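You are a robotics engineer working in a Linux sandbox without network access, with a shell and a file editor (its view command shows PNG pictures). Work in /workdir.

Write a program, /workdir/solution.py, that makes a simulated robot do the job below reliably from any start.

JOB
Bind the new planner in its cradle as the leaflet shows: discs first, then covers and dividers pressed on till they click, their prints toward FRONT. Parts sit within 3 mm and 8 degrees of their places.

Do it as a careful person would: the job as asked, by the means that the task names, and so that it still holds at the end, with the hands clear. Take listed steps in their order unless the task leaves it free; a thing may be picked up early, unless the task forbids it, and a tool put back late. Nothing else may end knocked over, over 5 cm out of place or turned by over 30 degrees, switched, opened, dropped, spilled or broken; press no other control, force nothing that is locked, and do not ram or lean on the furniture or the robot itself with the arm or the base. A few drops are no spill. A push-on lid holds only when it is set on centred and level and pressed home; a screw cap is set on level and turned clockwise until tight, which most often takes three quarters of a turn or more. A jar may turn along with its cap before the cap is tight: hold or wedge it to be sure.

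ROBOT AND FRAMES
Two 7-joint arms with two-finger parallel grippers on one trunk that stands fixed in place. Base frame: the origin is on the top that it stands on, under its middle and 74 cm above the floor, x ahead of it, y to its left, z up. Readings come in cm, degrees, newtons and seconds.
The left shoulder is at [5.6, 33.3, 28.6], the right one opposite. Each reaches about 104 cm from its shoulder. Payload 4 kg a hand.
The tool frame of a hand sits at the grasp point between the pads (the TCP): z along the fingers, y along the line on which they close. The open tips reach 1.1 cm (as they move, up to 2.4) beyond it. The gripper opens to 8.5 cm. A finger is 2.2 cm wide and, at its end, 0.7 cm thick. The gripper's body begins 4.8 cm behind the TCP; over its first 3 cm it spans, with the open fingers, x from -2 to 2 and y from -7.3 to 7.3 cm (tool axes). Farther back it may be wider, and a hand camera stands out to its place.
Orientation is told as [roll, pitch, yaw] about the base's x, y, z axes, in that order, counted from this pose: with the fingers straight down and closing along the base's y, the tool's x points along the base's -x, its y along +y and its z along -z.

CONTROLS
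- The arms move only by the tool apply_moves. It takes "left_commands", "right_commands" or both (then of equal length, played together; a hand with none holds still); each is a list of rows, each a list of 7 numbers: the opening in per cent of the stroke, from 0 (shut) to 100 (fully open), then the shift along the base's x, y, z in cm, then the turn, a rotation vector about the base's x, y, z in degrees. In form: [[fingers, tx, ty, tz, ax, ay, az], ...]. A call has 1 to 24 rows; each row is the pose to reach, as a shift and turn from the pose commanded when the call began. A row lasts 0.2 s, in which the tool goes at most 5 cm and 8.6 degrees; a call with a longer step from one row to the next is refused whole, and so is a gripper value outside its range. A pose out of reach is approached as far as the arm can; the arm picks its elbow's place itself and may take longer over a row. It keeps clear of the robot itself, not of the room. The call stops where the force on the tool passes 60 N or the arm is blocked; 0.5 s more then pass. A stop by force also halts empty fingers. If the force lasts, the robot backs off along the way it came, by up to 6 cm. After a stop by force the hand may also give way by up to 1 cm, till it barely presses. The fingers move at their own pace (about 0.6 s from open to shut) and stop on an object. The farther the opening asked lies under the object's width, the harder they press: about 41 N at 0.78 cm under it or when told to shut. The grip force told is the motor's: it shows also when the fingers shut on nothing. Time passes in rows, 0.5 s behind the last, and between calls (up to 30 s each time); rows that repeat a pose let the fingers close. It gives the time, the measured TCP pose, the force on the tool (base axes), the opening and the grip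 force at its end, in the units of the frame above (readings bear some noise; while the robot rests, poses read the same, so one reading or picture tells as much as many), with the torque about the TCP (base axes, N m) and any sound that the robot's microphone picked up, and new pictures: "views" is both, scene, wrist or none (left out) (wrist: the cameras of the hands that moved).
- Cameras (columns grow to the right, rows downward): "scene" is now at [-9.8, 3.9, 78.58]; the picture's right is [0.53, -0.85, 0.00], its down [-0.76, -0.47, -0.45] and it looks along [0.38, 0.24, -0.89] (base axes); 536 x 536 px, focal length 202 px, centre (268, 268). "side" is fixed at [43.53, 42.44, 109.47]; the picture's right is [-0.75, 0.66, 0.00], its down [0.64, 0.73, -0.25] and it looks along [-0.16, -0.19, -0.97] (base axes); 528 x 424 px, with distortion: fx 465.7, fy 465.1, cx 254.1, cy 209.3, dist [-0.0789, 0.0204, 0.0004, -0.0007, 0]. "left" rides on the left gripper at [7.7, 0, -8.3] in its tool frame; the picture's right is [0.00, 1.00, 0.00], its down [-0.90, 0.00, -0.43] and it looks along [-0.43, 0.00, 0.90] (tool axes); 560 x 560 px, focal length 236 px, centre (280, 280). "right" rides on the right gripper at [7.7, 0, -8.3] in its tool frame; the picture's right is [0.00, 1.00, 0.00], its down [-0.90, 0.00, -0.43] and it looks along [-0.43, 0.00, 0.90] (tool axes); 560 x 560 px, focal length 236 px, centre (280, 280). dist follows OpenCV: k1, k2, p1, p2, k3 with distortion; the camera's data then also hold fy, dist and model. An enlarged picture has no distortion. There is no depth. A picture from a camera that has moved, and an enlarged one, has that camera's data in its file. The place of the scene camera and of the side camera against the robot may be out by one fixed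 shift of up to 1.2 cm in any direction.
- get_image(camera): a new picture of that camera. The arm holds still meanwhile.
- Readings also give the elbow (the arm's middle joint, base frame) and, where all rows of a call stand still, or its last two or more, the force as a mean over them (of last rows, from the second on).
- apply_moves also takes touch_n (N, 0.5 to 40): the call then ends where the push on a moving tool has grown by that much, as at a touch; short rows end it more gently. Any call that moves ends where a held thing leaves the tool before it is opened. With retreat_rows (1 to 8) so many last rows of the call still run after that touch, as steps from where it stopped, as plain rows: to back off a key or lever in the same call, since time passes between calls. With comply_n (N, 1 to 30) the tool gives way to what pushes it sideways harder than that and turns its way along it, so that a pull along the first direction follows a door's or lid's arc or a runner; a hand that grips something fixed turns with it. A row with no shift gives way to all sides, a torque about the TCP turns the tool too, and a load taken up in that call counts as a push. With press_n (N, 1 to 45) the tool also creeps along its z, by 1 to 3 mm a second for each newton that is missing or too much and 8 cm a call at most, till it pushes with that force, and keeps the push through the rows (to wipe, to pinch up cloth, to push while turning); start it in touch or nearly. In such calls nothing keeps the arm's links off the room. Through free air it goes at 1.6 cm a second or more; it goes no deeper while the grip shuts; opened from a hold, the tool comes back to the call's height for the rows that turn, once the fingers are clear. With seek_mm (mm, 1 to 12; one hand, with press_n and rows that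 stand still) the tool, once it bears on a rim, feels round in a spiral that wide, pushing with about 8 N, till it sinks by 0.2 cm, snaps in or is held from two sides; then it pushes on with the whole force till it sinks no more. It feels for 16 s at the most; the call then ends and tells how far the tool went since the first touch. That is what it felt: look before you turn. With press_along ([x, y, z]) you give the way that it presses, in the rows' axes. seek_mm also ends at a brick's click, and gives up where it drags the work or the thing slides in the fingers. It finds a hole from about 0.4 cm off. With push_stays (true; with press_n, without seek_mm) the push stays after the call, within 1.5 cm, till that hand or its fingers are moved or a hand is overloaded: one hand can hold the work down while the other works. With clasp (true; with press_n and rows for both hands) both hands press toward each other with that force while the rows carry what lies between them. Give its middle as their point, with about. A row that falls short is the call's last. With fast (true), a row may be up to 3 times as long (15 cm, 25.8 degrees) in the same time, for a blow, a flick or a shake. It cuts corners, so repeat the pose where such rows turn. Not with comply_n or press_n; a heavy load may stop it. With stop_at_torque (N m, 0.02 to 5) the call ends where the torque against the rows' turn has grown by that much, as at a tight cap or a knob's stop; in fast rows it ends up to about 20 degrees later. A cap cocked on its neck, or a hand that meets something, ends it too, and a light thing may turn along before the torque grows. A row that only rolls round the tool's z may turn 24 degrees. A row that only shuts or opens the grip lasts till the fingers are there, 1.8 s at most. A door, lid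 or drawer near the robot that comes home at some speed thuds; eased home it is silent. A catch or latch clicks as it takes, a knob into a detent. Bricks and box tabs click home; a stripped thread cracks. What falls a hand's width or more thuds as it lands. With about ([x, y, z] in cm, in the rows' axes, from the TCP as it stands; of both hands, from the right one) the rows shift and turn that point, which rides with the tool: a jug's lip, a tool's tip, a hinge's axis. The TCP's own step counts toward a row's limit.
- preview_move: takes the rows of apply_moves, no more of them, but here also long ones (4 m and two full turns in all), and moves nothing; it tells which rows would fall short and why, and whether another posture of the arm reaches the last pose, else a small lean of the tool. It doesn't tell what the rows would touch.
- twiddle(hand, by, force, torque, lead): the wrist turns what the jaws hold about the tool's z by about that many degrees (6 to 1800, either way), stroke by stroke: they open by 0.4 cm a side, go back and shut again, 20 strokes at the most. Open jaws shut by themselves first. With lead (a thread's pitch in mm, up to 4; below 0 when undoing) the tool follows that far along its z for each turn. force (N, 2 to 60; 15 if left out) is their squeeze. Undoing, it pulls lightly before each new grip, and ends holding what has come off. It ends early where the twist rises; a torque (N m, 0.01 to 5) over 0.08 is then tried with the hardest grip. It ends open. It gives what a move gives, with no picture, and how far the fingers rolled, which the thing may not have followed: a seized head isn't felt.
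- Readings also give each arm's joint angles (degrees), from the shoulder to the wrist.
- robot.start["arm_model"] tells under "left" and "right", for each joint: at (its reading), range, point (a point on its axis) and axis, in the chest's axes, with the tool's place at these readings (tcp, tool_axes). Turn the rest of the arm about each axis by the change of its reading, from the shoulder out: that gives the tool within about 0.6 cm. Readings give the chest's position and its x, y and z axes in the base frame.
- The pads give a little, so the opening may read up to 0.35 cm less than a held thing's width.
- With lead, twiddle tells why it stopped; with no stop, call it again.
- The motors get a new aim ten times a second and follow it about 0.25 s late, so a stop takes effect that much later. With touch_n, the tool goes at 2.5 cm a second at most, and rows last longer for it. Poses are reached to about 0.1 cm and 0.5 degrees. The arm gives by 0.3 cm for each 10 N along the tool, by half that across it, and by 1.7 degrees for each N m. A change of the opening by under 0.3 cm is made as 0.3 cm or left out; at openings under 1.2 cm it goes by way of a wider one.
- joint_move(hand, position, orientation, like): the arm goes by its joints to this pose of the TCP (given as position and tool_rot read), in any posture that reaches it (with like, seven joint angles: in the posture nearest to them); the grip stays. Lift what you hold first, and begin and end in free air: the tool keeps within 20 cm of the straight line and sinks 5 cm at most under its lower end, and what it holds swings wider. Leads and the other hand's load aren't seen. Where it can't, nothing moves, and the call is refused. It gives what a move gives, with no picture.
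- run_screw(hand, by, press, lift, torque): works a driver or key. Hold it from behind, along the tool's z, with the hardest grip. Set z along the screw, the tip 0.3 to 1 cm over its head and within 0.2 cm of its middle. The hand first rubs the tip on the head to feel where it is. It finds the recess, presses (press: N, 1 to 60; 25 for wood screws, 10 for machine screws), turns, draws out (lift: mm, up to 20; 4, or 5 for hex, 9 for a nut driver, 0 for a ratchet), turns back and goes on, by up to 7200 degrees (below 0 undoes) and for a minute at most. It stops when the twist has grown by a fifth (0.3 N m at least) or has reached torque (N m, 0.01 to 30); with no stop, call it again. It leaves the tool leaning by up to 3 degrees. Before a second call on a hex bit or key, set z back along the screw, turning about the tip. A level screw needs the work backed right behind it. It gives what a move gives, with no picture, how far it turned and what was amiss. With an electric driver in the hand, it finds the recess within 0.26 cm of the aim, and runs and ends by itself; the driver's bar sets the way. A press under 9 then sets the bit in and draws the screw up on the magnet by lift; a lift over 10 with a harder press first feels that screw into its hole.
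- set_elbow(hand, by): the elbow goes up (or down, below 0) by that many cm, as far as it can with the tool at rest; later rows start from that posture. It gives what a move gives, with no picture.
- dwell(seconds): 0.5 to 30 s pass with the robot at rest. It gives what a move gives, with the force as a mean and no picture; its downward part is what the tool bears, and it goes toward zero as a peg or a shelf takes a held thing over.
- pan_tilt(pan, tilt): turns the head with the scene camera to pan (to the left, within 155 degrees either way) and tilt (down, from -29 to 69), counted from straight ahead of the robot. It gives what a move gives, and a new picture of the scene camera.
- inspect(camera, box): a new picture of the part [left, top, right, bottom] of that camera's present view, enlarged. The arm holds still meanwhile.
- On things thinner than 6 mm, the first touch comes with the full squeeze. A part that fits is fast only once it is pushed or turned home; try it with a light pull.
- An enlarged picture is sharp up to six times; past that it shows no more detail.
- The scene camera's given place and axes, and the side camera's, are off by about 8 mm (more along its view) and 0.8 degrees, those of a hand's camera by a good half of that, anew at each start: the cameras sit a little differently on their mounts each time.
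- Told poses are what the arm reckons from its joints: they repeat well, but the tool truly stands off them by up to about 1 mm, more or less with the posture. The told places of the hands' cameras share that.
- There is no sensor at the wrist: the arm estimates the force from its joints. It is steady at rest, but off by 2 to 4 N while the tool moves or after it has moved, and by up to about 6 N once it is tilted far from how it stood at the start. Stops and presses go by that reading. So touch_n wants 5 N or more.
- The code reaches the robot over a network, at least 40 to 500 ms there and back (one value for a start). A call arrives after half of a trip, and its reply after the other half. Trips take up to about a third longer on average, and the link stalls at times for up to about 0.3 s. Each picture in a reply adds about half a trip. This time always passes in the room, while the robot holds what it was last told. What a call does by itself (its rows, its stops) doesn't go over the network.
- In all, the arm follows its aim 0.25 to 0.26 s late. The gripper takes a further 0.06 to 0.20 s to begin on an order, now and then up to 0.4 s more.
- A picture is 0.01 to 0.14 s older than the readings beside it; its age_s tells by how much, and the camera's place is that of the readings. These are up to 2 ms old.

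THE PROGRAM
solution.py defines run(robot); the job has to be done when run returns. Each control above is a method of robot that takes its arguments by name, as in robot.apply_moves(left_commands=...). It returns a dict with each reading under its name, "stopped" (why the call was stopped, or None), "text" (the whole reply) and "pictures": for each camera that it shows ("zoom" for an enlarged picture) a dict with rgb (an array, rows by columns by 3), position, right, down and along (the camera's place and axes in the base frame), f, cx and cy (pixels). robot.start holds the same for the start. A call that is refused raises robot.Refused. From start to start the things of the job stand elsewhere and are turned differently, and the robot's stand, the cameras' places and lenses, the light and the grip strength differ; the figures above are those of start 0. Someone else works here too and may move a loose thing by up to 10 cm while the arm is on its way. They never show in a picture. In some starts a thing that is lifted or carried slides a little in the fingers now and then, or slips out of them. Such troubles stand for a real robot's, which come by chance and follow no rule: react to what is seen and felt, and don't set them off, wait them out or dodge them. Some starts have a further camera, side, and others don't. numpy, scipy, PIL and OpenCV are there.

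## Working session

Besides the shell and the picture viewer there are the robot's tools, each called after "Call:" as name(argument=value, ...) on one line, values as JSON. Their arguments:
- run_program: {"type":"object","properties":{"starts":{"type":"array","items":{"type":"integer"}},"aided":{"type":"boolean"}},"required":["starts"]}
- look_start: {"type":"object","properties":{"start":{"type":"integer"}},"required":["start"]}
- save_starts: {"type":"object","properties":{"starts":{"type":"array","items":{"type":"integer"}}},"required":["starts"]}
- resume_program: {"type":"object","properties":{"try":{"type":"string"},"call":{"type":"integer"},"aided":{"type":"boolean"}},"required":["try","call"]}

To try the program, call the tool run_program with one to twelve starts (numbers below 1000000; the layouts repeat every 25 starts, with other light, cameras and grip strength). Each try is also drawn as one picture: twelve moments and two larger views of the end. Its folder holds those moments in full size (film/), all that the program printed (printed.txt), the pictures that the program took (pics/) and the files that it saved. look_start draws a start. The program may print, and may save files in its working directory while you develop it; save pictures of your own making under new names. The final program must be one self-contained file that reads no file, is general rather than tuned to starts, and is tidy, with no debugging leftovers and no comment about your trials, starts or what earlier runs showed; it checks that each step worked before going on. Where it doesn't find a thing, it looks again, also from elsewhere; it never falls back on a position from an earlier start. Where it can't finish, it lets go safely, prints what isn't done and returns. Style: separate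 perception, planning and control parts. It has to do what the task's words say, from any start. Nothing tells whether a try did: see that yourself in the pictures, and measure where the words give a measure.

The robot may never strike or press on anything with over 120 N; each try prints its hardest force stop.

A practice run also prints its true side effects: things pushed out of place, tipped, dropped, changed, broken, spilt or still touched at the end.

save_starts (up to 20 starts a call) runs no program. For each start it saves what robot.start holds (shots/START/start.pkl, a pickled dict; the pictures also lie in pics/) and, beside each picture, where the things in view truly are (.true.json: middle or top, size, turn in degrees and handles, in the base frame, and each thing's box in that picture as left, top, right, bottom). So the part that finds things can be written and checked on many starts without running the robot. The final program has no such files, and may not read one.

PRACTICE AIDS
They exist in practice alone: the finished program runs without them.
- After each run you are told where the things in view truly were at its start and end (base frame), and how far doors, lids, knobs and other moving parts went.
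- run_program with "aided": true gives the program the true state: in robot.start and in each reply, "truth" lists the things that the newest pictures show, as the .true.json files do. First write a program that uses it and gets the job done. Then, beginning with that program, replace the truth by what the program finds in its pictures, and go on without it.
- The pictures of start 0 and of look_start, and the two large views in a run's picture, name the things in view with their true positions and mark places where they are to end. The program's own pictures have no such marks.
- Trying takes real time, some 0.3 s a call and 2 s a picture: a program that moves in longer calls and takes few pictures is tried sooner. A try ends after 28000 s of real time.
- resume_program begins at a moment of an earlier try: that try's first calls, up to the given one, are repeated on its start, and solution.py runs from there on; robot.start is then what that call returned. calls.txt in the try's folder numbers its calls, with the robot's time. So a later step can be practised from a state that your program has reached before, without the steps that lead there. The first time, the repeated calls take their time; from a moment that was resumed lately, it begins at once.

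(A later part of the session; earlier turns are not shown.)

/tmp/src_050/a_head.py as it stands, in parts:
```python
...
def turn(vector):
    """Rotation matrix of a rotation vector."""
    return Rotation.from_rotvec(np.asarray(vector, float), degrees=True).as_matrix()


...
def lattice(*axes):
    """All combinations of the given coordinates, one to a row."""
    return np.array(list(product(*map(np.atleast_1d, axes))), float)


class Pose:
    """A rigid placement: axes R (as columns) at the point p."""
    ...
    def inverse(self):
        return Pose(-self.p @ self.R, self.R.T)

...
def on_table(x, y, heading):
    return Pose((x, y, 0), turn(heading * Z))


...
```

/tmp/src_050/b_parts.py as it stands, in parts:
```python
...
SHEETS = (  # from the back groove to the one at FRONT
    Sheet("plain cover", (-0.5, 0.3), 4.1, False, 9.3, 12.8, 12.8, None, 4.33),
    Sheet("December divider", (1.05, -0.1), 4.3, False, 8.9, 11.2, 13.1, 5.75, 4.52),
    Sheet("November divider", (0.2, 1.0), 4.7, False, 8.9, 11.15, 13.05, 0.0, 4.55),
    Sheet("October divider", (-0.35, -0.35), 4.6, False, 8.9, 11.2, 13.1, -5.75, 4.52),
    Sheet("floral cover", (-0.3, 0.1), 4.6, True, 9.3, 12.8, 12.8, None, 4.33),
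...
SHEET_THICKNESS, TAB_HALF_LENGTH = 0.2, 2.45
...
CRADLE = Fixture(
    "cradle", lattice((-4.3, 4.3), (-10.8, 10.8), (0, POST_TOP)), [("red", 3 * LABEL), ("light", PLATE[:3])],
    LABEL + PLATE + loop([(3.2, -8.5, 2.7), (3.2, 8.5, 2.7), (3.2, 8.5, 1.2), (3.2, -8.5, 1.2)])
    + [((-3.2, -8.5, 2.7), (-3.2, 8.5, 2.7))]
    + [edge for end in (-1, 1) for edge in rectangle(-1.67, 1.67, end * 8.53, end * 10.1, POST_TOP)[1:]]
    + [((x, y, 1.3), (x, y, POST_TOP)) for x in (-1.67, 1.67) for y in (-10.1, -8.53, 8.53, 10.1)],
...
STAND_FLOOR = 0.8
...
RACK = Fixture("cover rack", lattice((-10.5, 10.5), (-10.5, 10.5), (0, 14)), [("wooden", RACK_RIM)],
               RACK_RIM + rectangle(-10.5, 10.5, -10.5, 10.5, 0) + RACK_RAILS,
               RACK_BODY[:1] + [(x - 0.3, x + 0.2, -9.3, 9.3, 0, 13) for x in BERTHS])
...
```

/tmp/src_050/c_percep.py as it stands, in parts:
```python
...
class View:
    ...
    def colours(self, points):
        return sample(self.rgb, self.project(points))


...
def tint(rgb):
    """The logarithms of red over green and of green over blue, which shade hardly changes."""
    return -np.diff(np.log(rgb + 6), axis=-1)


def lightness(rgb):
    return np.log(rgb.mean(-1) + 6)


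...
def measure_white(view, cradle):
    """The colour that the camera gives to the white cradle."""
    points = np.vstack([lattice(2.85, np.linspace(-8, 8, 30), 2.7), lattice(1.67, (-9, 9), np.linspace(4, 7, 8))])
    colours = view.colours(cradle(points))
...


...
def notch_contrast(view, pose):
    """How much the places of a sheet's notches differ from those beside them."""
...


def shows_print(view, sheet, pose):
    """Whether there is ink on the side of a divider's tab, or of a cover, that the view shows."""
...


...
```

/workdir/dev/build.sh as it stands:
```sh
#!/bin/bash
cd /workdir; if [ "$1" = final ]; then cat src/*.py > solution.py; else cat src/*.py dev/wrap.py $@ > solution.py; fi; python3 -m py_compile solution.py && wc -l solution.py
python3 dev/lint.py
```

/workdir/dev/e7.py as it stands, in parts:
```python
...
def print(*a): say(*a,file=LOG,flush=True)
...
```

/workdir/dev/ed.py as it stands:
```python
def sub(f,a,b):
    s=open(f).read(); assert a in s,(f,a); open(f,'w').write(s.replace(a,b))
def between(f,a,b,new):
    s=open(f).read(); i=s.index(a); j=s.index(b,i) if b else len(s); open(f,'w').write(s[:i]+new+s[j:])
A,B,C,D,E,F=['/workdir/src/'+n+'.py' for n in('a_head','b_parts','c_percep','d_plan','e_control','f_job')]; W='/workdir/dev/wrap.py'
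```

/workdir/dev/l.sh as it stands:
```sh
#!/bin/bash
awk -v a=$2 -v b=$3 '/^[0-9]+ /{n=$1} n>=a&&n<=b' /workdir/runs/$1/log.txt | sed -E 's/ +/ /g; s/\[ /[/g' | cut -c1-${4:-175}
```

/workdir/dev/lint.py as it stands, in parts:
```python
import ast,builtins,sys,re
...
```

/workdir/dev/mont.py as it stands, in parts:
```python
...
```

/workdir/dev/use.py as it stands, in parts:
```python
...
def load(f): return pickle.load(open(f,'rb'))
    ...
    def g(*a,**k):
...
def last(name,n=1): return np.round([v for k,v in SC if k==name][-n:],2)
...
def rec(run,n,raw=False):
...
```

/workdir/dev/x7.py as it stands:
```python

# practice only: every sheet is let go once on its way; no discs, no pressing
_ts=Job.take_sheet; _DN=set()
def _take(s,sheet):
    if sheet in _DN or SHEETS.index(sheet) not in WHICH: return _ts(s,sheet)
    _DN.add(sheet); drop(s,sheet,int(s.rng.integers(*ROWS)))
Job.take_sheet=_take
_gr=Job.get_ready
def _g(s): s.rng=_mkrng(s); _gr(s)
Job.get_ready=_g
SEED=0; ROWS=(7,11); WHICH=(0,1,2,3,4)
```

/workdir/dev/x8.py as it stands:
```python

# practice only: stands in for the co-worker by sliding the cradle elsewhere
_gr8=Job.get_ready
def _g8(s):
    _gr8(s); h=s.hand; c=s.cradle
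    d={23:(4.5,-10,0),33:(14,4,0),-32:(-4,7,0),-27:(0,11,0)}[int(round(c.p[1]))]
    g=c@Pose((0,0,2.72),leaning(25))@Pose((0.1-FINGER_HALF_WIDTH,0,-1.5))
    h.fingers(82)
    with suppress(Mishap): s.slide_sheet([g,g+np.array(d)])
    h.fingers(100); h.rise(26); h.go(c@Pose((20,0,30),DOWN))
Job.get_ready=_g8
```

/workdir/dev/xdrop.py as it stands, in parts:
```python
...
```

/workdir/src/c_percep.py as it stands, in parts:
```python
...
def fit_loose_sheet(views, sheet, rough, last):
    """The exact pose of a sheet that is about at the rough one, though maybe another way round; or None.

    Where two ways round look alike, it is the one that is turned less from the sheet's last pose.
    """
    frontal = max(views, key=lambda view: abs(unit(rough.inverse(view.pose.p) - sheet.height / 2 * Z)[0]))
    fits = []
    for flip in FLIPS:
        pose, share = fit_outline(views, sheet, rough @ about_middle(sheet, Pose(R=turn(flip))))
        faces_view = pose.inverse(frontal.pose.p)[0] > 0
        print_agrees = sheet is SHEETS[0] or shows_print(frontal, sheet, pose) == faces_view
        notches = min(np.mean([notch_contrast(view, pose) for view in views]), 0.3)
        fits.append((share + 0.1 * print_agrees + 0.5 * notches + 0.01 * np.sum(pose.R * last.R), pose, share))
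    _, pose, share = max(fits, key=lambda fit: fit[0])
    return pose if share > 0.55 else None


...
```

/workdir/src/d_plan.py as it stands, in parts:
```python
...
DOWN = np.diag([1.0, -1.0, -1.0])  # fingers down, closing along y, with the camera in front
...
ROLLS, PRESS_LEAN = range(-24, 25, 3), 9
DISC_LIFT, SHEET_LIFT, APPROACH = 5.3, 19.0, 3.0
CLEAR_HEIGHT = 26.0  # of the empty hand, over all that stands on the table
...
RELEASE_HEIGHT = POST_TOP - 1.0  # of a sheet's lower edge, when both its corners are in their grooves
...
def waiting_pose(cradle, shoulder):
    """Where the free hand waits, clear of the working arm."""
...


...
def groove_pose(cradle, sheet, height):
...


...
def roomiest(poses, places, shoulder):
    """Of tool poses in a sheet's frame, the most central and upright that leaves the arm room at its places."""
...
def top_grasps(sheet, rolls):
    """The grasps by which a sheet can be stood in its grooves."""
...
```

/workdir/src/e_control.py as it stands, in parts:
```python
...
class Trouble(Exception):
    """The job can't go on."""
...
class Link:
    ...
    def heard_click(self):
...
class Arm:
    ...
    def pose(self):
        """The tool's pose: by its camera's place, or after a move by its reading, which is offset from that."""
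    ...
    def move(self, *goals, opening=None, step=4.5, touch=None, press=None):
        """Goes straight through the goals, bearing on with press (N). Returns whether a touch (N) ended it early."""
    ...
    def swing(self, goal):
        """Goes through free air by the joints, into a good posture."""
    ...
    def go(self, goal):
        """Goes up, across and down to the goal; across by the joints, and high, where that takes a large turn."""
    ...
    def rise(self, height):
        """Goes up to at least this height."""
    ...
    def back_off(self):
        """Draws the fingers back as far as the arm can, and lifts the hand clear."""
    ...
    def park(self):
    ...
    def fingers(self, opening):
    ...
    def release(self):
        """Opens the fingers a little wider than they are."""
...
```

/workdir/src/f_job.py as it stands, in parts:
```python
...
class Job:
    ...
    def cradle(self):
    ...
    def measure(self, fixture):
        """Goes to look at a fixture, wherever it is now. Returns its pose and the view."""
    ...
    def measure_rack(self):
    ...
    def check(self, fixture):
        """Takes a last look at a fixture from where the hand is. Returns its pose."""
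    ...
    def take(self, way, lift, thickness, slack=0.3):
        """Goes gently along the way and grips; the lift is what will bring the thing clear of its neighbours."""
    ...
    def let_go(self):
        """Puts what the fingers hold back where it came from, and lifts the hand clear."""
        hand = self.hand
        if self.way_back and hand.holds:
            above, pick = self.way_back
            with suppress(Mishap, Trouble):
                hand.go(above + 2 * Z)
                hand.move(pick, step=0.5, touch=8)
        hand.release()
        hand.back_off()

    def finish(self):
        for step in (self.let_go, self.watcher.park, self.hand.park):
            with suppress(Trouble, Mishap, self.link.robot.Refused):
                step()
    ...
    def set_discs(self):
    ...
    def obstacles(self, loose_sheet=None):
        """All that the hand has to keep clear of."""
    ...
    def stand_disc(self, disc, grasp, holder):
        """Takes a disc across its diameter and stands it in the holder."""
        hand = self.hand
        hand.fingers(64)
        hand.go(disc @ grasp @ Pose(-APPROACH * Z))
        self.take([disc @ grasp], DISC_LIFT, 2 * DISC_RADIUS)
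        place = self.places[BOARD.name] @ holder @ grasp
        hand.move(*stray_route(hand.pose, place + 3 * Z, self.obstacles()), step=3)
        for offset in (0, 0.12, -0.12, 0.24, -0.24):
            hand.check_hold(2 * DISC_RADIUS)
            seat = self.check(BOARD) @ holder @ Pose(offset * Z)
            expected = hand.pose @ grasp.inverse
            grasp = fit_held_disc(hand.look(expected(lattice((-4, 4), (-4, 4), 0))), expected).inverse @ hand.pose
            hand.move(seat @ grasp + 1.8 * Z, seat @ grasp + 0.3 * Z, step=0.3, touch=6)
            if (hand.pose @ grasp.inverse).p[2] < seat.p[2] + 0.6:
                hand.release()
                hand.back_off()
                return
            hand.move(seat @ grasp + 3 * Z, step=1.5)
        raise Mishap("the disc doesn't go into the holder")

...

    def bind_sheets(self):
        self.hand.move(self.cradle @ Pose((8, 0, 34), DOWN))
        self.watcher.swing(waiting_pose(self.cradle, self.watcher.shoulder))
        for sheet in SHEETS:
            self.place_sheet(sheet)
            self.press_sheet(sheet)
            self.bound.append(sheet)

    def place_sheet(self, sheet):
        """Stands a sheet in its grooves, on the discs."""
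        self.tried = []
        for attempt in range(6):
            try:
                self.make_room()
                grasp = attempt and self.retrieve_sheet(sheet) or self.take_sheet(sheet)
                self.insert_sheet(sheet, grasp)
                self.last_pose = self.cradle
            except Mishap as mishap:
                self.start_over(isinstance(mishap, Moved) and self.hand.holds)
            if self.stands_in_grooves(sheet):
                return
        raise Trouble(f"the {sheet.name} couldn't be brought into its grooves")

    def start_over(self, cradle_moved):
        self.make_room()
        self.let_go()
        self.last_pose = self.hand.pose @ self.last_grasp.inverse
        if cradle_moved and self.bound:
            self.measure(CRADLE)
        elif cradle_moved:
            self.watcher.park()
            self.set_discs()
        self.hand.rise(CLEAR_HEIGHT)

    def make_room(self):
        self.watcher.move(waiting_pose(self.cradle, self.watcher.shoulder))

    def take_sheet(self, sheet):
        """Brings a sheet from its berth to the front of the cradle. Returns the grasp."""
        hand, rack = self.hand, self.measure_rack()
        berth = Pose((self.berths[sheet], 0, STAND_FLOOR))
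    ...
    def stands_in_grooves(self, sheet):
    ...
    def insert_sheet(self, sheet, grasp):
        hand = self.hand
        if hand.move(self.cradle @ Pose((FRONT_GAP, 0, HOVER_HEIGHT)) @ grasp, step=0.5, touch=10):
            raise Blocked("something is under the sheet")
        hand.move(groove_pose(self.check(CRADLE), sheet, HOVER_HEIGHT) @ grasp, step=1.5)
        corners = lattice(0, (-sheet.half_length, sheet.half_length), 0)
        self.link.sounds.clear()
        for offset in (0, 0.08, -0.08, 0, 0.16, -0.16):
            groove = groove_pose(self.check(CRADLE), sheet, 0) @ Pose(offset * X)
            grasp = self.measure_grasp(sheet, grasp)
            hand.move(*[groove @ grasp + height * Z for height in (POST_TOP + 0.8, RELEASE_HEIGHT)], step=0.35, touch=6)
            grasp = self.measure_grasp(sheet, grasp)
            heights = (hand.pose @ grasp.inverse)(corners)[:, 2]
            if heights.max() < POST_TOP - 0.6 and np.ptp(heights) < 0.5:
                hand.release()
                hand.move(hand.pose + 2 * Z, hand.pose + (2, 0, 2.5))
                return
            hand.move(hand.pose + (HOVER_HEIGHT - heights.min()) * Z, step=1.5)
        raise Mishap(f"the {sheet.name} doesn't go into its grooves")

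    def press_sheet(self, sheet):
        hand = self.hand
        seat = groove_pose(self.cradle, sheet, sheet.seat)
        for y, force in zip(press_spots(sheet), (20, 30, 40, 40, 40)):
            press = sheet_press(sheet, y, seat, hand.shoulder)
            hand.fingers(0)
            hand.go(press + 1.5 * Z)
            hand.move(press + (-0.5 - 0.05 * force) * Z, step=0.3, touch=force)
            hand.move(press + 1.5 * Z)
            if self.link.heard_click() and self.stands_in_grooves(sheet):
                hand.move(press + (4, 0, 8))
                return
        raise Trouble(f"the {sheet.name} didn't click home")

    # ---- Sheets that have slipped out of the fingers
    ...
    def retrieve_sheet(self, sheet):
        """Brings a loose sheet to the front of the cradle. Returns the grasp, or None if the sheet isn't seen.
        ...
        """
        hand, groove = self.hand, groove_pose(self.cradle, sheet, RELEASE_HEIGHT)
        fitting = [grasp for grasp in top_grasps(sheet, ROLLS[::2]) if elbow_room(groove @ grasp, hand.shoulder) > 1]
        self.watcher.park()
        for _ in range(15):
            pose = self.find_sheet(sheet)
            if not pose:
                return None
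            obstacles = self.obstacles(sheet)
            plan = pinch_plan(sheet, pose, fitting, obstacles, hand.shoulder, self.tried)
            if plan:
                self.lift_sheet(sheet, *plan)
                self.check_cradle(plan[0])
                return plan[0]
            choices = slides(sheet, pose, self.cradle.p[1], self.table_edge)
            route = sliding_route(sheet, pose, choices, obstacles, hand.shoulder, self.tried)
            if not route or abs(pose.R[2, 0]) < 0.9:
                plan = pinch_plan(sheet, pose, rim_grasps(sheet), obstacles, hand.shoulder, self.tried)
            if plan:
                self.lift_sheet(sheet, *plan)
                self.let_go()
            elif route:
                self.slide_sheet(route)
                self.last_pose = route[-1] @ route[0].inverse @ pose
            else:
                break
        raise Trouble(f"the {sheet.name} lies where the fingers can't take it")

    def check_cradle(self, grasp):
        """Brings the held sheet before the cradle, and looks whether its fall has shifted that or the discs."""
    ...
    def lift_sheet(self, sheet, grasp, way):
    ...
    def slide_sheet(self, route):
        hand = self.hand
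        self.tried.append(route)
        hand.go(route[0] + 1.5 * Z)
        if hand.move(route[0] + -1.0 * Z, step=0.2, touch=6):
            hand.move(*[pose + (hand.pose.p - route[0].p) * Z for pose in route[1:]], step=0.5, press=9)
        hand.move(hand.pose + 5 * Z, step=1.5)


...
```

Call:
run_program(starts=[12,0,6,3], aided=true)

```text
start 12: the program ran to its end; ended at 525 s after 310 calls; force stops 0; side effects: none; picture: runs/055_start12/film.png
truly, at the start (base frame, cm): binding cradle middle [18.0, 33.0, 3.6], turned 90.0 degrees; gold binding disc middle [26.5, 10.6, 3.0], turned -177.0 degrees; red binding disc middle [27.3, -2.9, 3.0], turned -177.0 degrees; gold binding disc middle [18.6, 7.9, 3.0], turned -177.0 degrees; red binding disc middle [18.9, 3.4, 3.0], turned -177.0 degrees; gold binding disc middle [27.0, 1.6, 3.0], turned -177.0 degrees; red binding disc middle [26.7, 6.1, 3.0], turned -177.0 degrees; gold binding disc middle [19.1, -1.1, 3.0], turned -177.0 degrees; plain cover middle [26.1, 63.2, 7.2], turned 103.0 degrees; december divider middle [17.9, 61.3, 7.4], turned 103.0 degrees; november divider middle [29.8, 64.1, 7.3], turned 103.0 degrees; october divider middle [13.5, 60.3, 7.4], turned 103.0 degrees; floral cover middle [22.0, 62.3, 7.2], turned 103.0 degrees; disc board middle [22.8, 3.6, 1.0], turned 93.0 degrees; cover rack middle [21.8, 62.2, 1.7], turned 103.0 degrees
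truly, at the end (base frame, cm): binding cradle middle [29.1, 35.8, 3.6], turned 85.0 degrees; gold binding disc middle [28.3, 28.2, 3.4], turned -5.0 degrees; red binding disc middle [29.6, 40.8, 3.4], turned 175.0 degrees; gold binding disc middle [29.0, 33.3, 3.4], turned 175.0 degrees; red binding disc middle [29.1, 35.7, 3.4], turned 175.0 degrees; gold binding disc middle [29.9, 43.4, 3.4], turned -5.0 degrees; red binding disc middle [28.8, 30.7, 3.4], turned 175.0 degrees; gold binding disc middle [29.3, 38.3, 3.4], turned 175.0 degrees; plain cover middle [27.9, 35.9, 10.7], turned 85.0 degrees; december divider middle [28.5, 35.8, 11.1], turned 85.0 degrees; november divider middle [29.1, 35.8, 11.1], turned 84.0 degrees; october divider middle [29.7, 35.7, 11.1], turned 84.0 degrees; floral cover middle [30.3, 35.7, 10.7], turned 85.0 degrees

start 0: the program ran to its end; ended at 577 s after 318 calls; force stops 0; side effects: none; picture: runs/055_start0/film.png
truly, at the start (base frame, cm): binding cradle middle [18.0, 23.0, 3.6], turned 90.0 degrees; gold binding disc middle [25.3, -1.1, 3.0], turned -178.0 degrees; red binding disc middle [25.8, -14.6, 3.0], turned -178.0 degrees; gold binding disc middle [17.4, -3.6, 3.0], turned -178.0 degrees; red binding disc middle [17.5, -8.1, 3.0], turned -178.0 degrees; gold binding disc middle [25.6, -10.1, 3.0], turned -178.0 degrees; red binding disc middle [25.4, -5.6, 3.0], turned -178.0 degrees; gold binding disc middle [17.7, -12.6, 3.0], turned -178.0 degrees; plain cover middle [25.3, 52.7, 7.2], turned 73.0 degrees; december divider middle [17.3, 55.1, 7.4], turned 73.0 degrees; november divider middle [29.0, 51.6, 7.3], turned 73.0 degrees; october divider middle [12.9, 56.4, 7.4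], turned 73.0 degrees; floral cover middle [21.3, 53.9, 7.2], turned 73.0 degrees; disc board middle [21.4, -8.0, 1.0], turned 92.0 degrees; cover rack middle [21.1, 54.0, 1.7], turned 73.0 degrees
truly, at the end (base frame, cm): binding cradle middle [22.1, 14.2, 3.6], turned 89.0 degrees; gold binding disc middle [22.2, 6.6, 3.4], turned -1.0 degrees; red binding disc middle [22.2, 19.4, 3.4], turned 179.0 degrees; gold binding disc middle [22.2, 11.7, 3.4], turned 180.0 degrees; red binding disc middle [22.1, 14.2, 3.4], turned 180.0 degrees; gold binding disc middle [22.3, 21.9, 3.4], turned -1.0 degrees; red binding disc middle [21.9, 9.2, 3.4], turned 0.0 degrees; gold binding disc middle [22.0, 16.8, 3.4], turned 179.0 degrees; plain cover middle [20.9, 14.3, 10.7], turned 89.0 degrees; december divider middle [21.5, 14.3, 11.1], turned 90.0 degrees; november divider middle [22.1, 14.2, 11.1], turned 89.0 degrees; october divider middle [22.7, 14.2, 11.1], turned 89.0 degrees; floral cover middle [23.3, 14.2, 10.7], turned 89.0 degrees

start 6: the program ran to its end; ended at 502 s after 304 calls; force stops 0; side effects: none; picture: runs/055_start6/film.png
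truly, at the start (base frame, cm): binding cradle middle [18.0, -32.0, 3.6], turned 90.0 degrees; gold binding disc middle [26.3, -56.9, 3.0], turned 179.0 degrees; red binding disc middle [26.1, -70.4, 3.0], turned 179.0 degrees; gold binding disc middle [18.3, -59.0, 3.0], turned 179.0 degrees; red binding disc middle [18.2, -63.5, 3.0], turned 179.0 degrees; gold binding disc middle [26.2, -65.9, 3.0], turned 179.0 degrees; red binding disc middle [26.2, -61.4, 3.0], turned 179.0 degrees; gold binding disc middle [18.2, -68.0, 3.0], turned 179.0 degrees; plain cover middle [26.1, 0.5, 7.2], turned 92.0 degrees; december divider middle [17.7, 0.2, 7.4], turned 92.0 degrees; november divider middle [29.9, 0.6, 7.3], turned 92.0 degrees; october divider middle [13.1, 0.0, 7.4], turned 92.0 degrees; floral cover middle [21.9, 0.3, 7.2], turned 92.0 degrees; disc board middle [22.1, -63.6, 1.0], turned 89.0 degrees; cover rack middle [21.7, 0.3, 1.7], turned 92.0 degrees
truly, at the end (base frame, cm): binding cradle middle [16.9, -29.5, 3.6], turned 92.0 degrees; gold binding disc middle [17.3, -37.1, 3.4], turned 2.0 degrees; red binding disc middle [16.7, -29.5, 3.4], turned 2.0 degrees; gold binding disc middle [16.8, -21.8, 3.4], turned 2.0 degrees; red binding disc middle [16.9, -24.4, 3.4], turned -178.0 degrees; gold binding disc middle [17.0, -32.0, 3.4], turned -178.0 degrees; red binding disc middle [17.1, -34.6, 3.4], turned -178.0 degrees; gold binding disc middle [16.6, -26.9, 3.4], turned -178.0 degrees; plain cover middle [15.7, -29.5, 10.7], turned 92.0 degrees; december divider middle [16.3, -29.5, 11.1], turned 92.0 degrees; november divider middle [16.9, -29.5, 11.1], turned 92.0 degrees; october divider middle [17.5, -29.5, 11.1], turned 92.0 degrees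; floral cover middle [18.1, -29.4, 10.7], turned 92.0 degrees

start 3: the program ran to its end; ended at 502 s after 304 calls; force stops 0; side effects: none; picture: runs/055_start3/film.png
truly, at the start (base frame, cm): binding cradle middle [18.0, -27.0, 3.6], turned 90.0 degrees; gold binding disc middle [26.4, -51.8, 3.0], turned 179.0 degrees; red binding disc middle [26.0, -65.3, 3.0], turned 179.0 degrees; gold binding disc middle [18.3, -53.9, 3.0], turned 179.0 degrees; red binding disc middle [18.2, -58.4, 3.0], turned 179.0 degrees; gold binding disc middle [26.1, -60.8, 3.0], turned 179.0 degrees; red binding disc middle [26.3, -56.3, 3.0], turned 179.0 degrees; gold binding disc middle [18.1, -62.9, 3.0], turned 179.0 degrees; plain cover middle [25.7, 3.0, 7.2], turned 82.0 degrees; december divider middle [17.4, 4.2, 7.4], turned 82.0 degrees; november divider middle [29.5, 2.5, 7.3], turned 82.0 degrees; october divider middle [12.9, 4.9, 7.4], turned 82.0 degrees; floral cover middle [21.6, 3.6, 7.2], turned 82.0 degrees; cover rack middle [21.4, 3.7, 1.7], turned 82.0 degrees; disc board middle [22.1, -58.5, 1.0], turned 89.0 degrees
truly, at the end (base frame, cm): binding cradle middle [18.3, -18.6, 3.6], turned 92.0 degrees; gold binding disc middle [18.7, -26.2, 3.4], turned 2.0 degrees; red binding disc middle [18.5, -18.5, 3.4], turned -178.0 degrees; gold binding disc middle [18.0, -10.9, 3.4], turned 2.0 degrees; red binding disc middle [18.1, -13.5, 3.4], turned -177.0 degrees; gold binding disc middle [18.5, -21.1, 3.4], turned -177.0 degrees; red binding disc middle [18.7, -23.7, 3.4], turned -178.0 degrees; gold binding disc middle [18.1, -16.1, 3.4], turned -178.0 degrees; plain cover middle [17.1, -18.6, 10.7], turned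 92.0 degrees; december divider middle [17.7, -18.6, 11.1], turned 92.0 degrees; november divider middle [18.3, -18.6, 11.1], turned 92.0 degrees; october divider middle [18.9, -18.6, 11.1], turned 92.0 degrees; floral cover middle [19.5, -18.5, 10.7], turned 92.0 degrees
```

```bash
cd /workdir; dev/r.sh 055; sed -i 's/^SEED=0; ROWS=(7,11); WHICH=.*/SEED=0; ROWS=(7,11); WHICH=(0,1,2,3,4)/' dev/x7.py; dev/build.sh dev/xdrop.py dev/x7.py
```

```text
== 055_start0 slide [71 !!Mishap it slipped out of the fingers] SNAP SNAP SNAP SNAP SNAP END 577.0
== 055_start12 slide SNAP SNAP SNAP SNAP SNAP END 524.5
== 055_start3 slide SNAP SNAP SNAP SNAP SNAP END 501.6
== 055_start6 slide [28 short] SNAP SNAP SNAP SNAP SNAP END 501.8
1729 solution.py
```

Call:
run_program(starts=[2,1], aided=true)

```text
start 2: the program ran to its end; ended at 739 s after 383 calls; force stops 0; side effects: none; picture: runs/056_start2/film.png
truly, at the start (base frame, cm): binding cradle middle [18.0, -27.0, 3.6], turned 90.0 degrees; gold binding disc middle [26.1, -51.3, 3.0], turned 180.0 degrees; red binding disc middle [26.1, -64.8, 3.0], turned 180.0 degrees; gold binding disc middle [18.1, -53.5, 3.0], turned 180.0 degrees; red binding disc middle [18.1, -58.0, 3.0], turned 180.0 degrees; gold binding disc middle [26.1, -60.3, 3.0], turned 180.0 degrees; red binding disc middle [26.1, -55.8, 3.0], turned 180.0 degrees; gold binding disc middle [18.1, -62.5, 3.0], turned 180.0 degrees; plain cover middle [26.0, 3.8, 7.2], turned 81.0 degrees; december divider middle [17.7, 5.1, 7.4], turned 81.0 degrees; november divider middle [29.8, 3.1, 7.3], turned 81.0 degrees; october divider middle [13.2, 5.9, 7.4], turned 81.0 degrees; floral cover middle [21.9, 4.4, 7.2], turned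 81.0 degrees; disc board middle [22.0, -58.0, 1.0], turned 90.0 degrees
truly, at the end (base frame, cm): binding cradle middle [18.0, -27.0, 3.6], turned 90.0 degrees; gold binding disc middle [18.1, -34.6, 3.4], turned -1.0 degrees; red binding disc middle [18.2, -27.0, 3.4], turned -180.0 degrees; gold binding disc middle [18.1, -29.6, 3.4], turned 180.0 degrees; red binding disc middle [18.0, -21.9, 3.4], turned -180.0 degrees; gold binding disc middle [17.8, -19.4, 3.4], turned 0.0 degrees; red binding disc middle [18.1, -32.1, 3.4], turned -180.0 degrees; gold binding disc middle [18.2, -24.4, 3.4], turned -180.0 degrees; plain cover middle [16.7, -27.0, 10.6], turned -90.0 degrees; december divider middle [17.8, 5.1, 7.4], turned 81.0 degrees; november divider middle [30.0, 3.3, 7.3], turned 81.0 degrees; october divider middle [13.2, 5.9, 7.4], turned 81.0 degrees; floral cover middle [21.9, 4.4, 7.2], turned 81.0 degrees
Stopped, since the plain cover didn't click home. Not done: plain cover, December divider, November divider, October divider, floral cover.

start 1: the program ran to its end; ended at 1072 s after 645 calls; force stops 0; side effects: none; picture: runs/056_start1/film.png
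truly, at the start (base frame, cm): binding cradle middle [18.0, 33.0, 3.6], turned 90.0 degrees; gold binding disc middle [24.9, 9.2, 3.0], turned -171.0 degrees; red binding disc middle [26.9, -4.2, 3.0], turned -171.0 degrees; gold binding disc middle [17.3, 5.7, 3.0], turned -171.0 degrees; red binding disc middle [18.0, 1.3, 3.0], turned -171.0 degrees; gold binding disc middle [26.2, 0.3, 3.0], turned -171.0 degrees; red binding disc middle [25.6, 4.7, 3.0], turned -171.0 degrees; gold binding disc middle [18.7, -3.1, 3.0], turned -171.0 degrees; plain cover middle [25.5, 65.7, 7.2], turned 121.0 degrees; december divider middle [18.2, 61.4, 7.4], turned 121.0 degrees; november divider middle [28.8, 67.6, 7.3], turned 121.0 degrees; october divider middle [14.3, 59.1, 7.4], turned 121.0 degrees; floral cover middle [21.9, 63.5, 7.2], turned 121.0 degrees; disc board middle [21.9, 1.9, 1.0], turned 99.0 degrees; cover rack middle [21.7, 63.4, 1.7], turned 121.0 degrees
truly, at the end (base frame, cm): binding cradle middle [18.0, 33.0, 3.6], turned 90.0 degrees; gold binding disc middle [17.9, 25.4, 3.4], turned -1.0 degrees; red binding disc middle [18.2, 38.0, 3.4], turned 180.0 degrees; gold binding disc middle [17.8, 30.5, 3.4], turned 180.0 degrees; red binding disc middle [18.1, 33.0, 3.4], turned 180.0 degrees; gold binding disc middle [17.9, 40.6, 3.4], turned 1.0 degrees; red binding disc middle [18.0, 27.9, 3.4], turned 180.0 degrees; gold binding disc middle [18.0, 35.5, 3.4], turned 180.0 degrees; plain cover middle [16.8, 33.0, 10.7], turned 90.0 degrees; december divider middle [17.4, 33.0, 11.1], turned 90.0 degrees; november divider middle [18.0, 33.0, 11.1], turned 90.0 degrees; october divider middle [18.6, 33.0, 11.1], turned 90.0 degrees; floral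 cover middle [19.2, 33.0, 10.7], turned 90.0 degrees
```

```bash
cd /workdir; dev/build.sh final; dev/r.sh 056; grep "fit_loose" runs/056_start2/log.txt | sed -E 's/ +/ /g; s/.*mid/mid/' | cut -c1-170; dev/l.sh 056_start2 345 372 200 | grep -v "inspect\|register"
```

```text
1644 solution.py

== 056_start1 
156 DROP pla: 184:(25,63,9.8 nz0.1) pinch0 SNAP 
220 DROP Dec: 248:(28,32,0.8 nz-1.0) slide 271:(36,32,0.1 nz-1.0) slide 294:(37,32,0.2 nz-1.0) pinch-30 SNAP 
330 DROP Nov: 358:(26,64,8.0 nz0.7) pinch0 389:(34,35,0.1 nz1.0) slide 412:(40,36,0.2 nz1.0) pinch-30 SNAP 
450 DROP Oct: 478:(31,37,0.1 nz-1.0) slide 501:(37,37,0.1 nz-1.0) slide 524:(37,34,0.1 nz-1.0) pinch30 SNAP 
561 DROP flo: 589:(31,51,2.1 nz-1.0) slide 612:(37,51,0.7 nz-1.0) pinch-30 SNAP END 1071.5
== 056_start2 
156 DROP pla: 184:(27,-16,1.7 nz1.0) slide slide [189 !!Mishap it slipped out of the fingers] 218:(36,-16,0.1 nz-1.0) slide 242:(37,-28,0.1 nz-1.0) pinch-30 [249 !!Mishap it slipped out of the fingers] 278:(36,-28,0.1 nz-1.0) pinch30 [284 !!Blocked the fingers don't hold it] 313:(35,-27,0.1 nz-1.0) slide 336:(40,-27,0.1 nz-1.0) pinch-15 [377 !!Trouble the plain cover didn't click home] END 738.7
mid [ 26.56 -15.83 1.69] n [0.18 0.04 0.98] up [-0.88 -0.44 0.18] share 0.90 TRUE [([26.4, -15.9, 1.7], 80)]
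mid [ 36.34 -16.28 0.1 ] n [ 0. -0. -1.] up [-0.69 -0.72 0. ] share 0.92 TRUE [([36.2, -16.3, 0.1], 90)]
mid [ 36.53 -27.59 0.13] n [ 0. 0. -1.] up [ 0.43 -0.9 0. ] share 0.90 TRUE [([36.4, -27.6, 0.1], 90)]
mid [ 36.34 -28.15 0.12] n [ 0.01 -0. -1. ] up [ 0.43 -0.9 0. ] share 0.89 TRUE [([36.2, -28.2, 0.1], 90)]
mid [ 34.82 -26.76 0.12] n [ 0.01 -0. -1. ] up [ 0.46 -0.89 0. ] share 0.88 TRUE [([34.7, -26.8, 0.1], 90)]
mid [ 39.5 -26.74 0.14] n [ 0.01 -0. -1. ] up [ 0.46 -0.89 0.01] share 0.92 TRUE [([39.4, -26.8, 0.1], 90)]
 * fit_fixture <[18.05 -26.92 0. ] [0. 0. -0.]> 0.86 
 * read_discs (gold red gold red gold red gold) 
346 insert_sheet r 671.5 [23.53, -24.94, 22.78] [0.0, -0.1, -89.9] F [0.3, -0.9, 0.1] gap 0.24 q [22 -10 -2 131 0 59 66]
 * refit <[18.06 -26.94 0. ] [0. 0. -0.02]> 0.88 ('cradle', 73, array([0.01, -0.01, 0.01, -0.01, 0. , -0.02]))
348 insert_sheet r 674.1 [16.8, -24.98, 22.78] [-0.3, 0.1, -90.4] F [0.7, -1.0, -0.6] gap 0.24 q [24 -20 -7 137 -3 63 60]
 * refit <[18.07 -27.01 0. ] [0. 0. -0.04]> 0.94 ('cradle', 36, array([0.01, -0.07, -0.02, -0.01, -0.01, -0.02]))
350 watch_sheet l 678.6 [38.54, -12.72, 23.55] [-0.2, -55.3, -145.1] F [0.5, 0.2, 1.6] gap 8.52 q [25 53 -12 62 -40 90 -60]
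 * fit_sheet <[16.71 -26.98 9.31] [-0.16 0.27 -0.41]> 0.43 REL <[-1.36 0.03 9.31] [-0.16 0.27 -0.37]> MOVED <[-0. -0.07 -0.43] [-0.24 -0. 0. ]>
 * name_sheet plain cover ([-0.29 0.15] 0.03)
352 insert_sheet r 682.9 [16.77, -25.0, 19.79] [0.4, 0.4, -89.9] F [-0.7, -1.3, -0.2] gap 0.24 q [24 -18 -8 142 -3 55 60]
 * fit_sheet <[16.9 -26.92 6.22] [0.17 -0.46 0.1 ]> 0.95 REL <[-1.17 0.09 6.22] [0.17 -0.46 0.14]> MOVED <[-0. -0. 0.02] [0.07 -0. -0. ]>
 * name_sheet plain cover ([-0.27 0.14] 0.03)
354 release r 685.6 [16.79, -25.0, 19.8] [0.4, 0.4, -89.9] F [-0.5, -1.8, 0.4] gap 1.48 q [24 -18 -8 142 -3 55 60]
355 insert_sheet r 687.0 [18.82, -25.07, 22.2] [0.3, 0.4, -90.0] F [-4.1, -1.1, -1.1] gap 1.48 q [23 -17 -5 137 -2 60 63]
 * fit_sheet <[16.8 -26.94 4.44] [0.28 -0. -0.04]> 0.94 REL <[-1.27 0.07 4.44] [0.28 0. 0. ]> MOVED <[-0. 0.07 0.11] [0.28 0. 0. ]>
 * name_sheet plain cover ([-0.24 0.14] 0.03)
357 press_sheet r 689.9 [18.77, -25.06, 22.28] [0.4, 0.4, -89.9] F [-2.3, -2.0, -2.1] gap 0.0 q [23 -17 -5 137 -2 60 63]
358 press_sheet r 691.4 [17.14, -28.12, 22.18] [-9.2, -2.9, -89.7] F [-1.9, -0.3, -1.5] gap 0.0 q [22 -12 0 135 -1 67 69]
359 press_sheet r 692.6 [17.21, -28.0, 21.07] [-9.2, -3.0, -89.6] F [-0.6, -1.6, 1.4] gap 0.0 q [22 -11 0 137 -1 64 69]
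360 press_sheet r 695.5 [17.3, -28.01, 19.42] [-9.2, -2.9, -89.7] F [-1.7, -2.0, 1.1] gap 0.0 q [22 -9 0 139 -1 60 69] STOP row 10 (right hand): the force on the tool change
361 press_sheet r 696.9 [17.05, -28.05, 20.96] [-8.8, -3.3, -89.2] F [-1.7, -1.9, -2.2] gap 0.0 q [22 -12 -1 137 0 64 68]
362 press_sheet r 698.1 [17.05, -28.05, 20.94] [-8.9, -3.3, -89.2] F [-1.7, -1.9, -2.1] gap 0.0 q [22 -11 -1 137 0 64 68]
363 press_sheet r 699.1 [17.19, -28.03, 20.94] [-8.9, -2.6, -89.7] F [-1.8, 0.1, -2.0] gap 0.0 q [22 -11 0 137 -1 64 69]
364 press_sheet r 702.1 [17.27, -28.03, 19.44] [-9.3, -2.8, -89.7] F [-1.3, -1.2, 3.0] gap 0.0 q [22 -9 0 139 -1 60 69] STOP row 11 (right hand): the force on the tool change
365 press_sheet r 703.3 [17.04, -28.08, 20.83] [-9.1, -2.9, -89.2] F [-0.1, -2.8, -1.2] gap 0.0 q [22 -11 0 137 -1 64 69]
366 press_sheet r 704.6 [17.04, -28.08, 20.82] [-9.1, -2.9, -89.2] F [-0.3, -2.7, -1.3] gap 0.0 q [22 -11 0 137 -1 64 69]
367 press_sheet r 706.0 [17.2, -24.51, 20.84] [-9.1, -2.9, -89.6] F [-1.3, -3.1, -1.6] gap 0.0 q [25 -8 -6 135 -3 63 61]
368 press_sheet r 709.1 [17.43, -24.55, 19.38] [-8.9, -2.3, -89.7] F [-2.9, -1.5, 1.5] gap 0.0 q [24 -7 -6 137 -4 58 62] STOP row 11 (right hand): the force on the tool change
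369 press_sheet r 710.4 [17.18, -24.57, 20.96] [-9.2, -2.7, -89.6] F [-1.2, -1.1, -1.5] gap 0.0 q [24 -9 -6 135 -3 63 62]
370 press_sheet r 711.6 [17.18, -24.59, 20.95] [-9.3, -2.7, -89.7] F [-1.1, -0.8, -1.4] gap 0.0 q [24 -8 -6 135 -3 63 62]
371 press_sheet r 712.9 [17.17, -28.91, 20.94] [-8.8, -6.0, -89.1] F [-2.7, 0.9, 0.1] gap 0.0 q [22 -11 -2 137 2 64 66]
372 press_sheet r 716.1 [17.33, -28.87, 19.43] [-8.7, -5.7, -89.0] F [-0.6, -1.5, 1.5] gap 0.0 q [22 -9 -2 139 2 60 66] STOP row 11 (right hand): the force on the tool change
```

```bash
cd /workdir; python3 - <<'P'
exec(open('dev/use.py').read())
def im(run,n): return cv2.resize(load(f'runs/{run}/v{n:03d}.pkl')['pic']['rgb'][...,::-1],(560,560))
cv2.imwrite('/tmp/m1.png',np.vstack([np.hstack([im('056_start2',351),im('050_start149',162)]),np.hstack([im('056_start2',180),im('056_start2',214)])]))
P
grep -c . runs/056_start2/calls.txt; sed -n '360,361p' runs/056_start2/calls.txt | cut -c1-300; grep -n "heard" runs/056_start2/log.txt | cut -c1-30,130-
```

```text
383
360 695.5 s apply_moves
361 696.9 s apply_moves
219:156 drop  r 287.4 [23.84, rd: thud
```

View /tmp/m1.png

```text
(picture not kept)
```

```bash
cd /workdir; cat > /tmp/w.py <<'P'
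exec(open('dev/use.py').read())
rows=[]
for d in sorted(glob.glob('runs/0[2-5]*')):
    run=d[5:]
    try: t=open(d+'/log.txt').read().split('\n')
    except: continue
    n=0; got=0; pose=None
    for l in t:
        m=re.match(r'(\d+) ',l)
        if m: n=int(m[1])
        m=re.search(r'\* (fit_sheet|fit_loose_sheet) <\[(.*?)\] \[(.*?)\]>',l)
        if m: pose=Pose(list(map(float,m[2].split())),turn(list(map(float,m[3].split()))))
        if 'name_sheet plain' in l and got<1 and os.path.exists(f'{d}/v{n:03d}.pkl'):
            got+=1; v=rec(run,n)
            if v.cradle is None: continue
            v.rgb/=measure_white(v,v.cradle)
            c=v.colours(pose(lattice(0,np.linspace(-7,7,30),np.linspace(3,9,15))))
            w=lightness(v.colours(v.cradle(lattice(1.67,(-9.3,9.3),np.linspace(4,6.5,8)))))
            rows.append((run,*np.median(tint(c),0),np.median(lightness(c)),np.median(lightness(c))-np.median(w)))
A=np.array([r[1:] for r in rows]); g=A[:,1]-A[:,0]
print(len(A)); 
for i in np.argsort(g)[:7]: print(rows[i][0],A[i],round(g[i],2))
print(np.percentile(g,(25,50,75,100)))
for i in np.argsort(A[:,3])[:5]: print(rows[i][0],A[i])
P
python3 /tmp/w.py; sed -n 1,40p dev/evsheet.py | cut -c1-200 | head -5; ls dev
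```

```text
63
034_start2 [-0.27  0.14  3.88 -1.07] 0.41
025_start123 [-0.27  0.14  4.24 -0.74] 0.42
056_start2 [-0.29  0.15  3.99 -1.12] 0.44
054_start9 [-0.3   0.19  4.04 -0.88] 0.49
036_start1 [-0.34  0.17  4.14 -0.89] 0.51
038_start1 [-0.34  0.17  4.13 -0.9 ] 0.51
038_start9 [-0.33  0.19  4.09 -0.83] 0.52
[0.58 0.66 0.69 0.75]
025_start121 [-0.45  0.21  4.18 -1.18]
046_start138 [-0.44  0.21  3.97 -1.12]
056_start2 [-0.29  0.15  3.99 -1.12]
025_start116 [-0.48  0.21  4.05 -1.09]
038_start3 [-0.47  0.25  3.76 -1.09]
exec(open('dev/use.py').read())
from multiprocessing import Pool
cv2.setNumThreads(1)
def cases(run):
    f=f'/tmp/cases_{run}.pkl'
build.sh
e1.py
e2.py
e3.py
e4.py
e5.py
e6.py
e7.py
ed.py
eng.py
evfind.py
evmoved.py
evreg.py
evsheet.py
evstray.py
geo.py
kin.py
l.sh
lib0.py
lib1.py
lint.py
m.png
m11.npy
mont.py
p1.py
r.sh
res.py
s.py
samples.py
st.sh
summ.py
sweep.py
t1.py
t2.py
t3.py
t4.py
t5.py
t6.py
t7.py
t8.py
tr.py
use.py
wrap.py
x1.py
x10.py
x2.py
x3.py
x4.py
x5.py
x6.py
x7.py
x8.py
x9.py
xdrop.py
```

```bash
cd /workdir; dev/r.sh 034_start2 | cut -c1-300 | head -4; for d in runs/0*_start2; do echo $d $(grep -m1 "name_sheet plain" $d/log.txt 2>/dev/null) $(grep -c snap $d/log.txt 2>/dev/null); done
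```

```text
== 034_start2 
156 DROP pla: 184:(27,-18,1.4 nz1.0) slide 207:(34,-18,0.1 nz1.0) slide 231:(40,-27,0.2 nz-1.0) pinch-30 [265 !!Trouble the plain cover didn't click home] END 512.3
runs/008_start2 8
runs/016_start2 NOTES.md __pycache__ dev pics runs shots solution.py src start0 name_sheet plain cover ([-0.46 0.24] 0.04) 5
runs/023_start2 0
runs/032_start2 0
runs/033_start2 0
runs/034_start2 NOTES.md __pycache__ dev pics runs shots solution.py src start0 name_sheet plain cover ([-0.29 0.15] 0.03) 0
runs/035_start2 0
runs/036_start2 NOTES.md __pycache__ dev pics runs shots solution.py src start0 name_sheet plain cover ([-0.41 0.23] 0.05) 2
runs/037_start2 NOTES.md __pycache__ dev pics runs shots solution.py src start0 name_sheet plain cover ([-0.46 0.24] 0.04) 4
runs/051_start2 0
runs/056_start2 NOTES.md __pycache__ dev pics runs shots solution.py src start0 name_sheet plain cover ([-0.29 0.15] 0.03) 0
```

```bash
cd /workdir; python3 - <<'P'
exec(open('dev/ed.py').read())
between(F,'    def bind_sheets(self):','    def make_room(self):','''    def bind_sheets(self):
        self.hand.move(self.cradle @ Pose((8, 0, 34), DOWN))
        self.watcher.swing(waiting_pose(self.cradle, self.watcher.shoulder))
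        for sheet in SHEETS:
            self.bind_sheet(sheet)
            self.bound.append(sheet)

    def bind_sheet(self, sheet):
        """Stands a sheet in its grooves and presses it onto the discs."""
        self.tried = []
        self.link.sounds.clear()
        for attempt in range(8):
            try:
                self.make_room()
                grasp = attempt and self.retrieve_sheet(sheet) or self.take_sheet(sheet)
                self.insert_sheet(sheet, grasp)
                self.last_pose = self.cradle
            except Mishap as mishap:
                self.start_over(isinstance(mishap, Moved) and self.hand.holds)
            if self.stands_in_grooves(sheet):
                if self.press_sheet(sheet):
                    return
                self.last_pose = self.cradle @ on_table(0, 0, 180)  # with no click, it may be back to front
        raise Trouble(f"the {sheet.name} couldn't be pressed on")

    def start_over(self, cradle_moved):
        self.make_room()
        self.let_go_of_sheet()
        if cradle_moved and self.bound:
            self.measure(CRADLE)
        elif cradle_moved:
            self.watcher.park()
            self.set_discs()
        self.hand.rise(CLEAR_HEIGHT)

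    def let_go_of_sheet(self):
        tool = self.let_go()
        if self.way_back:
            self.last_pose = tool @ self.last_grasp.inverse

''')
sub(F,'''        """Puts what the fingers hold back where it came from, and lifts the hand clear."""''','''        """Puts what the fingers hold back where it came from, and lifts the hand. Returns where they opened."""''')
sub(F,'''        hand.release()
        hand.back_off()

    def finish''','''        hand.release()
        tool = hand.pose
        hand.back_off()
        return tool

    def finish''')
sub(F,"        self.link.sounds.clear()\n        for offset","        for offset")
sub(F,'''    def press_sheet(self, sheet):
''','''    def press_sheet(self, sheet):
        """Presses on a sheet's top, harder each time. Returns whether it clicked."""
''')
sub(F,'''                hand.move(press + (4, 0, 8))
                return
        raise Trouble(f"the {sheet.name} didn't click home")
''','''                break
        hand.move(press + (4, 0, 8))
        return self.link.heard_click()
''')
sub(F,'''            obstacles = self.obstacles(sheet)
''','''            self.last_pose, obstacles = pose, self.obstacles(sheet)
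''')
sub(F,'''                self.lift_sheet(sheet, *plan)
                self.let_go()
''','''                self.lift_sheet(sheet, *plan)
                self.let_go_of_sheet()
''')
sub(F,'''                self.last_pose = route[-1] @ route[0].inverse @ pose
''','''                self.last_pose = hand.pose @ route[0].inverse @ pose
''')
sub(F,'''        if hand.move(route[0] + -1.0 * Z, step=0.2, touch=6):
            hand.move(*[pose + (hand.pose.p - route[0].p) * Z for pose in route[1:]], step=0.5, press=9)
''','''        with suppress(Mishap):
            if hand.move(route[0] + -1.0 * Z, step=0.2, touch=6):
                hand.move(*[pose + (hand.pose.p - route[0].p) * Z for pose in route[1:]], step=0.5, press=9)
''')
sub(C,'''        faces_view = pose.inverse(frontal.pose.p)[0] > 0
        print_agrees = sheet is SHEETS[0] or shows_print(frontal, sheet, pose) == faces_view
        notches = min(np.mean([notch_contrast(view, pose) for view in views]), 0.3)
        fits.append((share + 0.1 * print_agrees + 0.5 * notches + 0.01 * np.sum(pose.R * last.R), pose, share))
''','''        if sheet is SHEETS[0]:
            right_side = np.sum(pose.R[:, :2] * last.R[:, :2]) > 0
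        else:
            right_side = shows_print(frontal, sheet, pose) == (pose.inverse(frontal.pose.p)[0] > 0)
        notches = min(np.mean([notch_contrast(view, pose) for view in views]), 0.3)
        fits.append((share + 0.1 * right_side + 0.5 * notches + 0.01 * np.sum(pose.R * last.R), pose, share))
''')
P
cat > dev/x11.py <<'P'

# practice only: the plain cover is first put in back to front
_ts11=Job.take_sheet; _D11=[]
def _take11(s,sheet):
    if _D11: return _ts11(s,sheet)
    _D11.append(1); hand,rack=s.hand,s.measure_rack()
    berth=Pose((s.berths[sheet],0,STAND_FLOOR),turn(180*Z))
    grasp=s.last_grasp=roomiest(top_grasps(sheet,ROLLS),[rack@berth,groove_pose(s.cradle,sheet,RELEASE_HEIGHT)],hand.shoulder)
    hand.fingers(40); hand.go(rack@berth@grasp+4*Z); s.take([s.check(RACK)@berth@grasp],SHEET_LIFT,SHEET_THICKNESS)
    hand.move(hand.pose+26*Z); s.check_cradle(grasp); return grasp
Job.take_sheet=_take11
P
dev/build.sh dev/x11.py; grep -n "place_sheet" dev/*.py
```

```text
1726 solution.py
```

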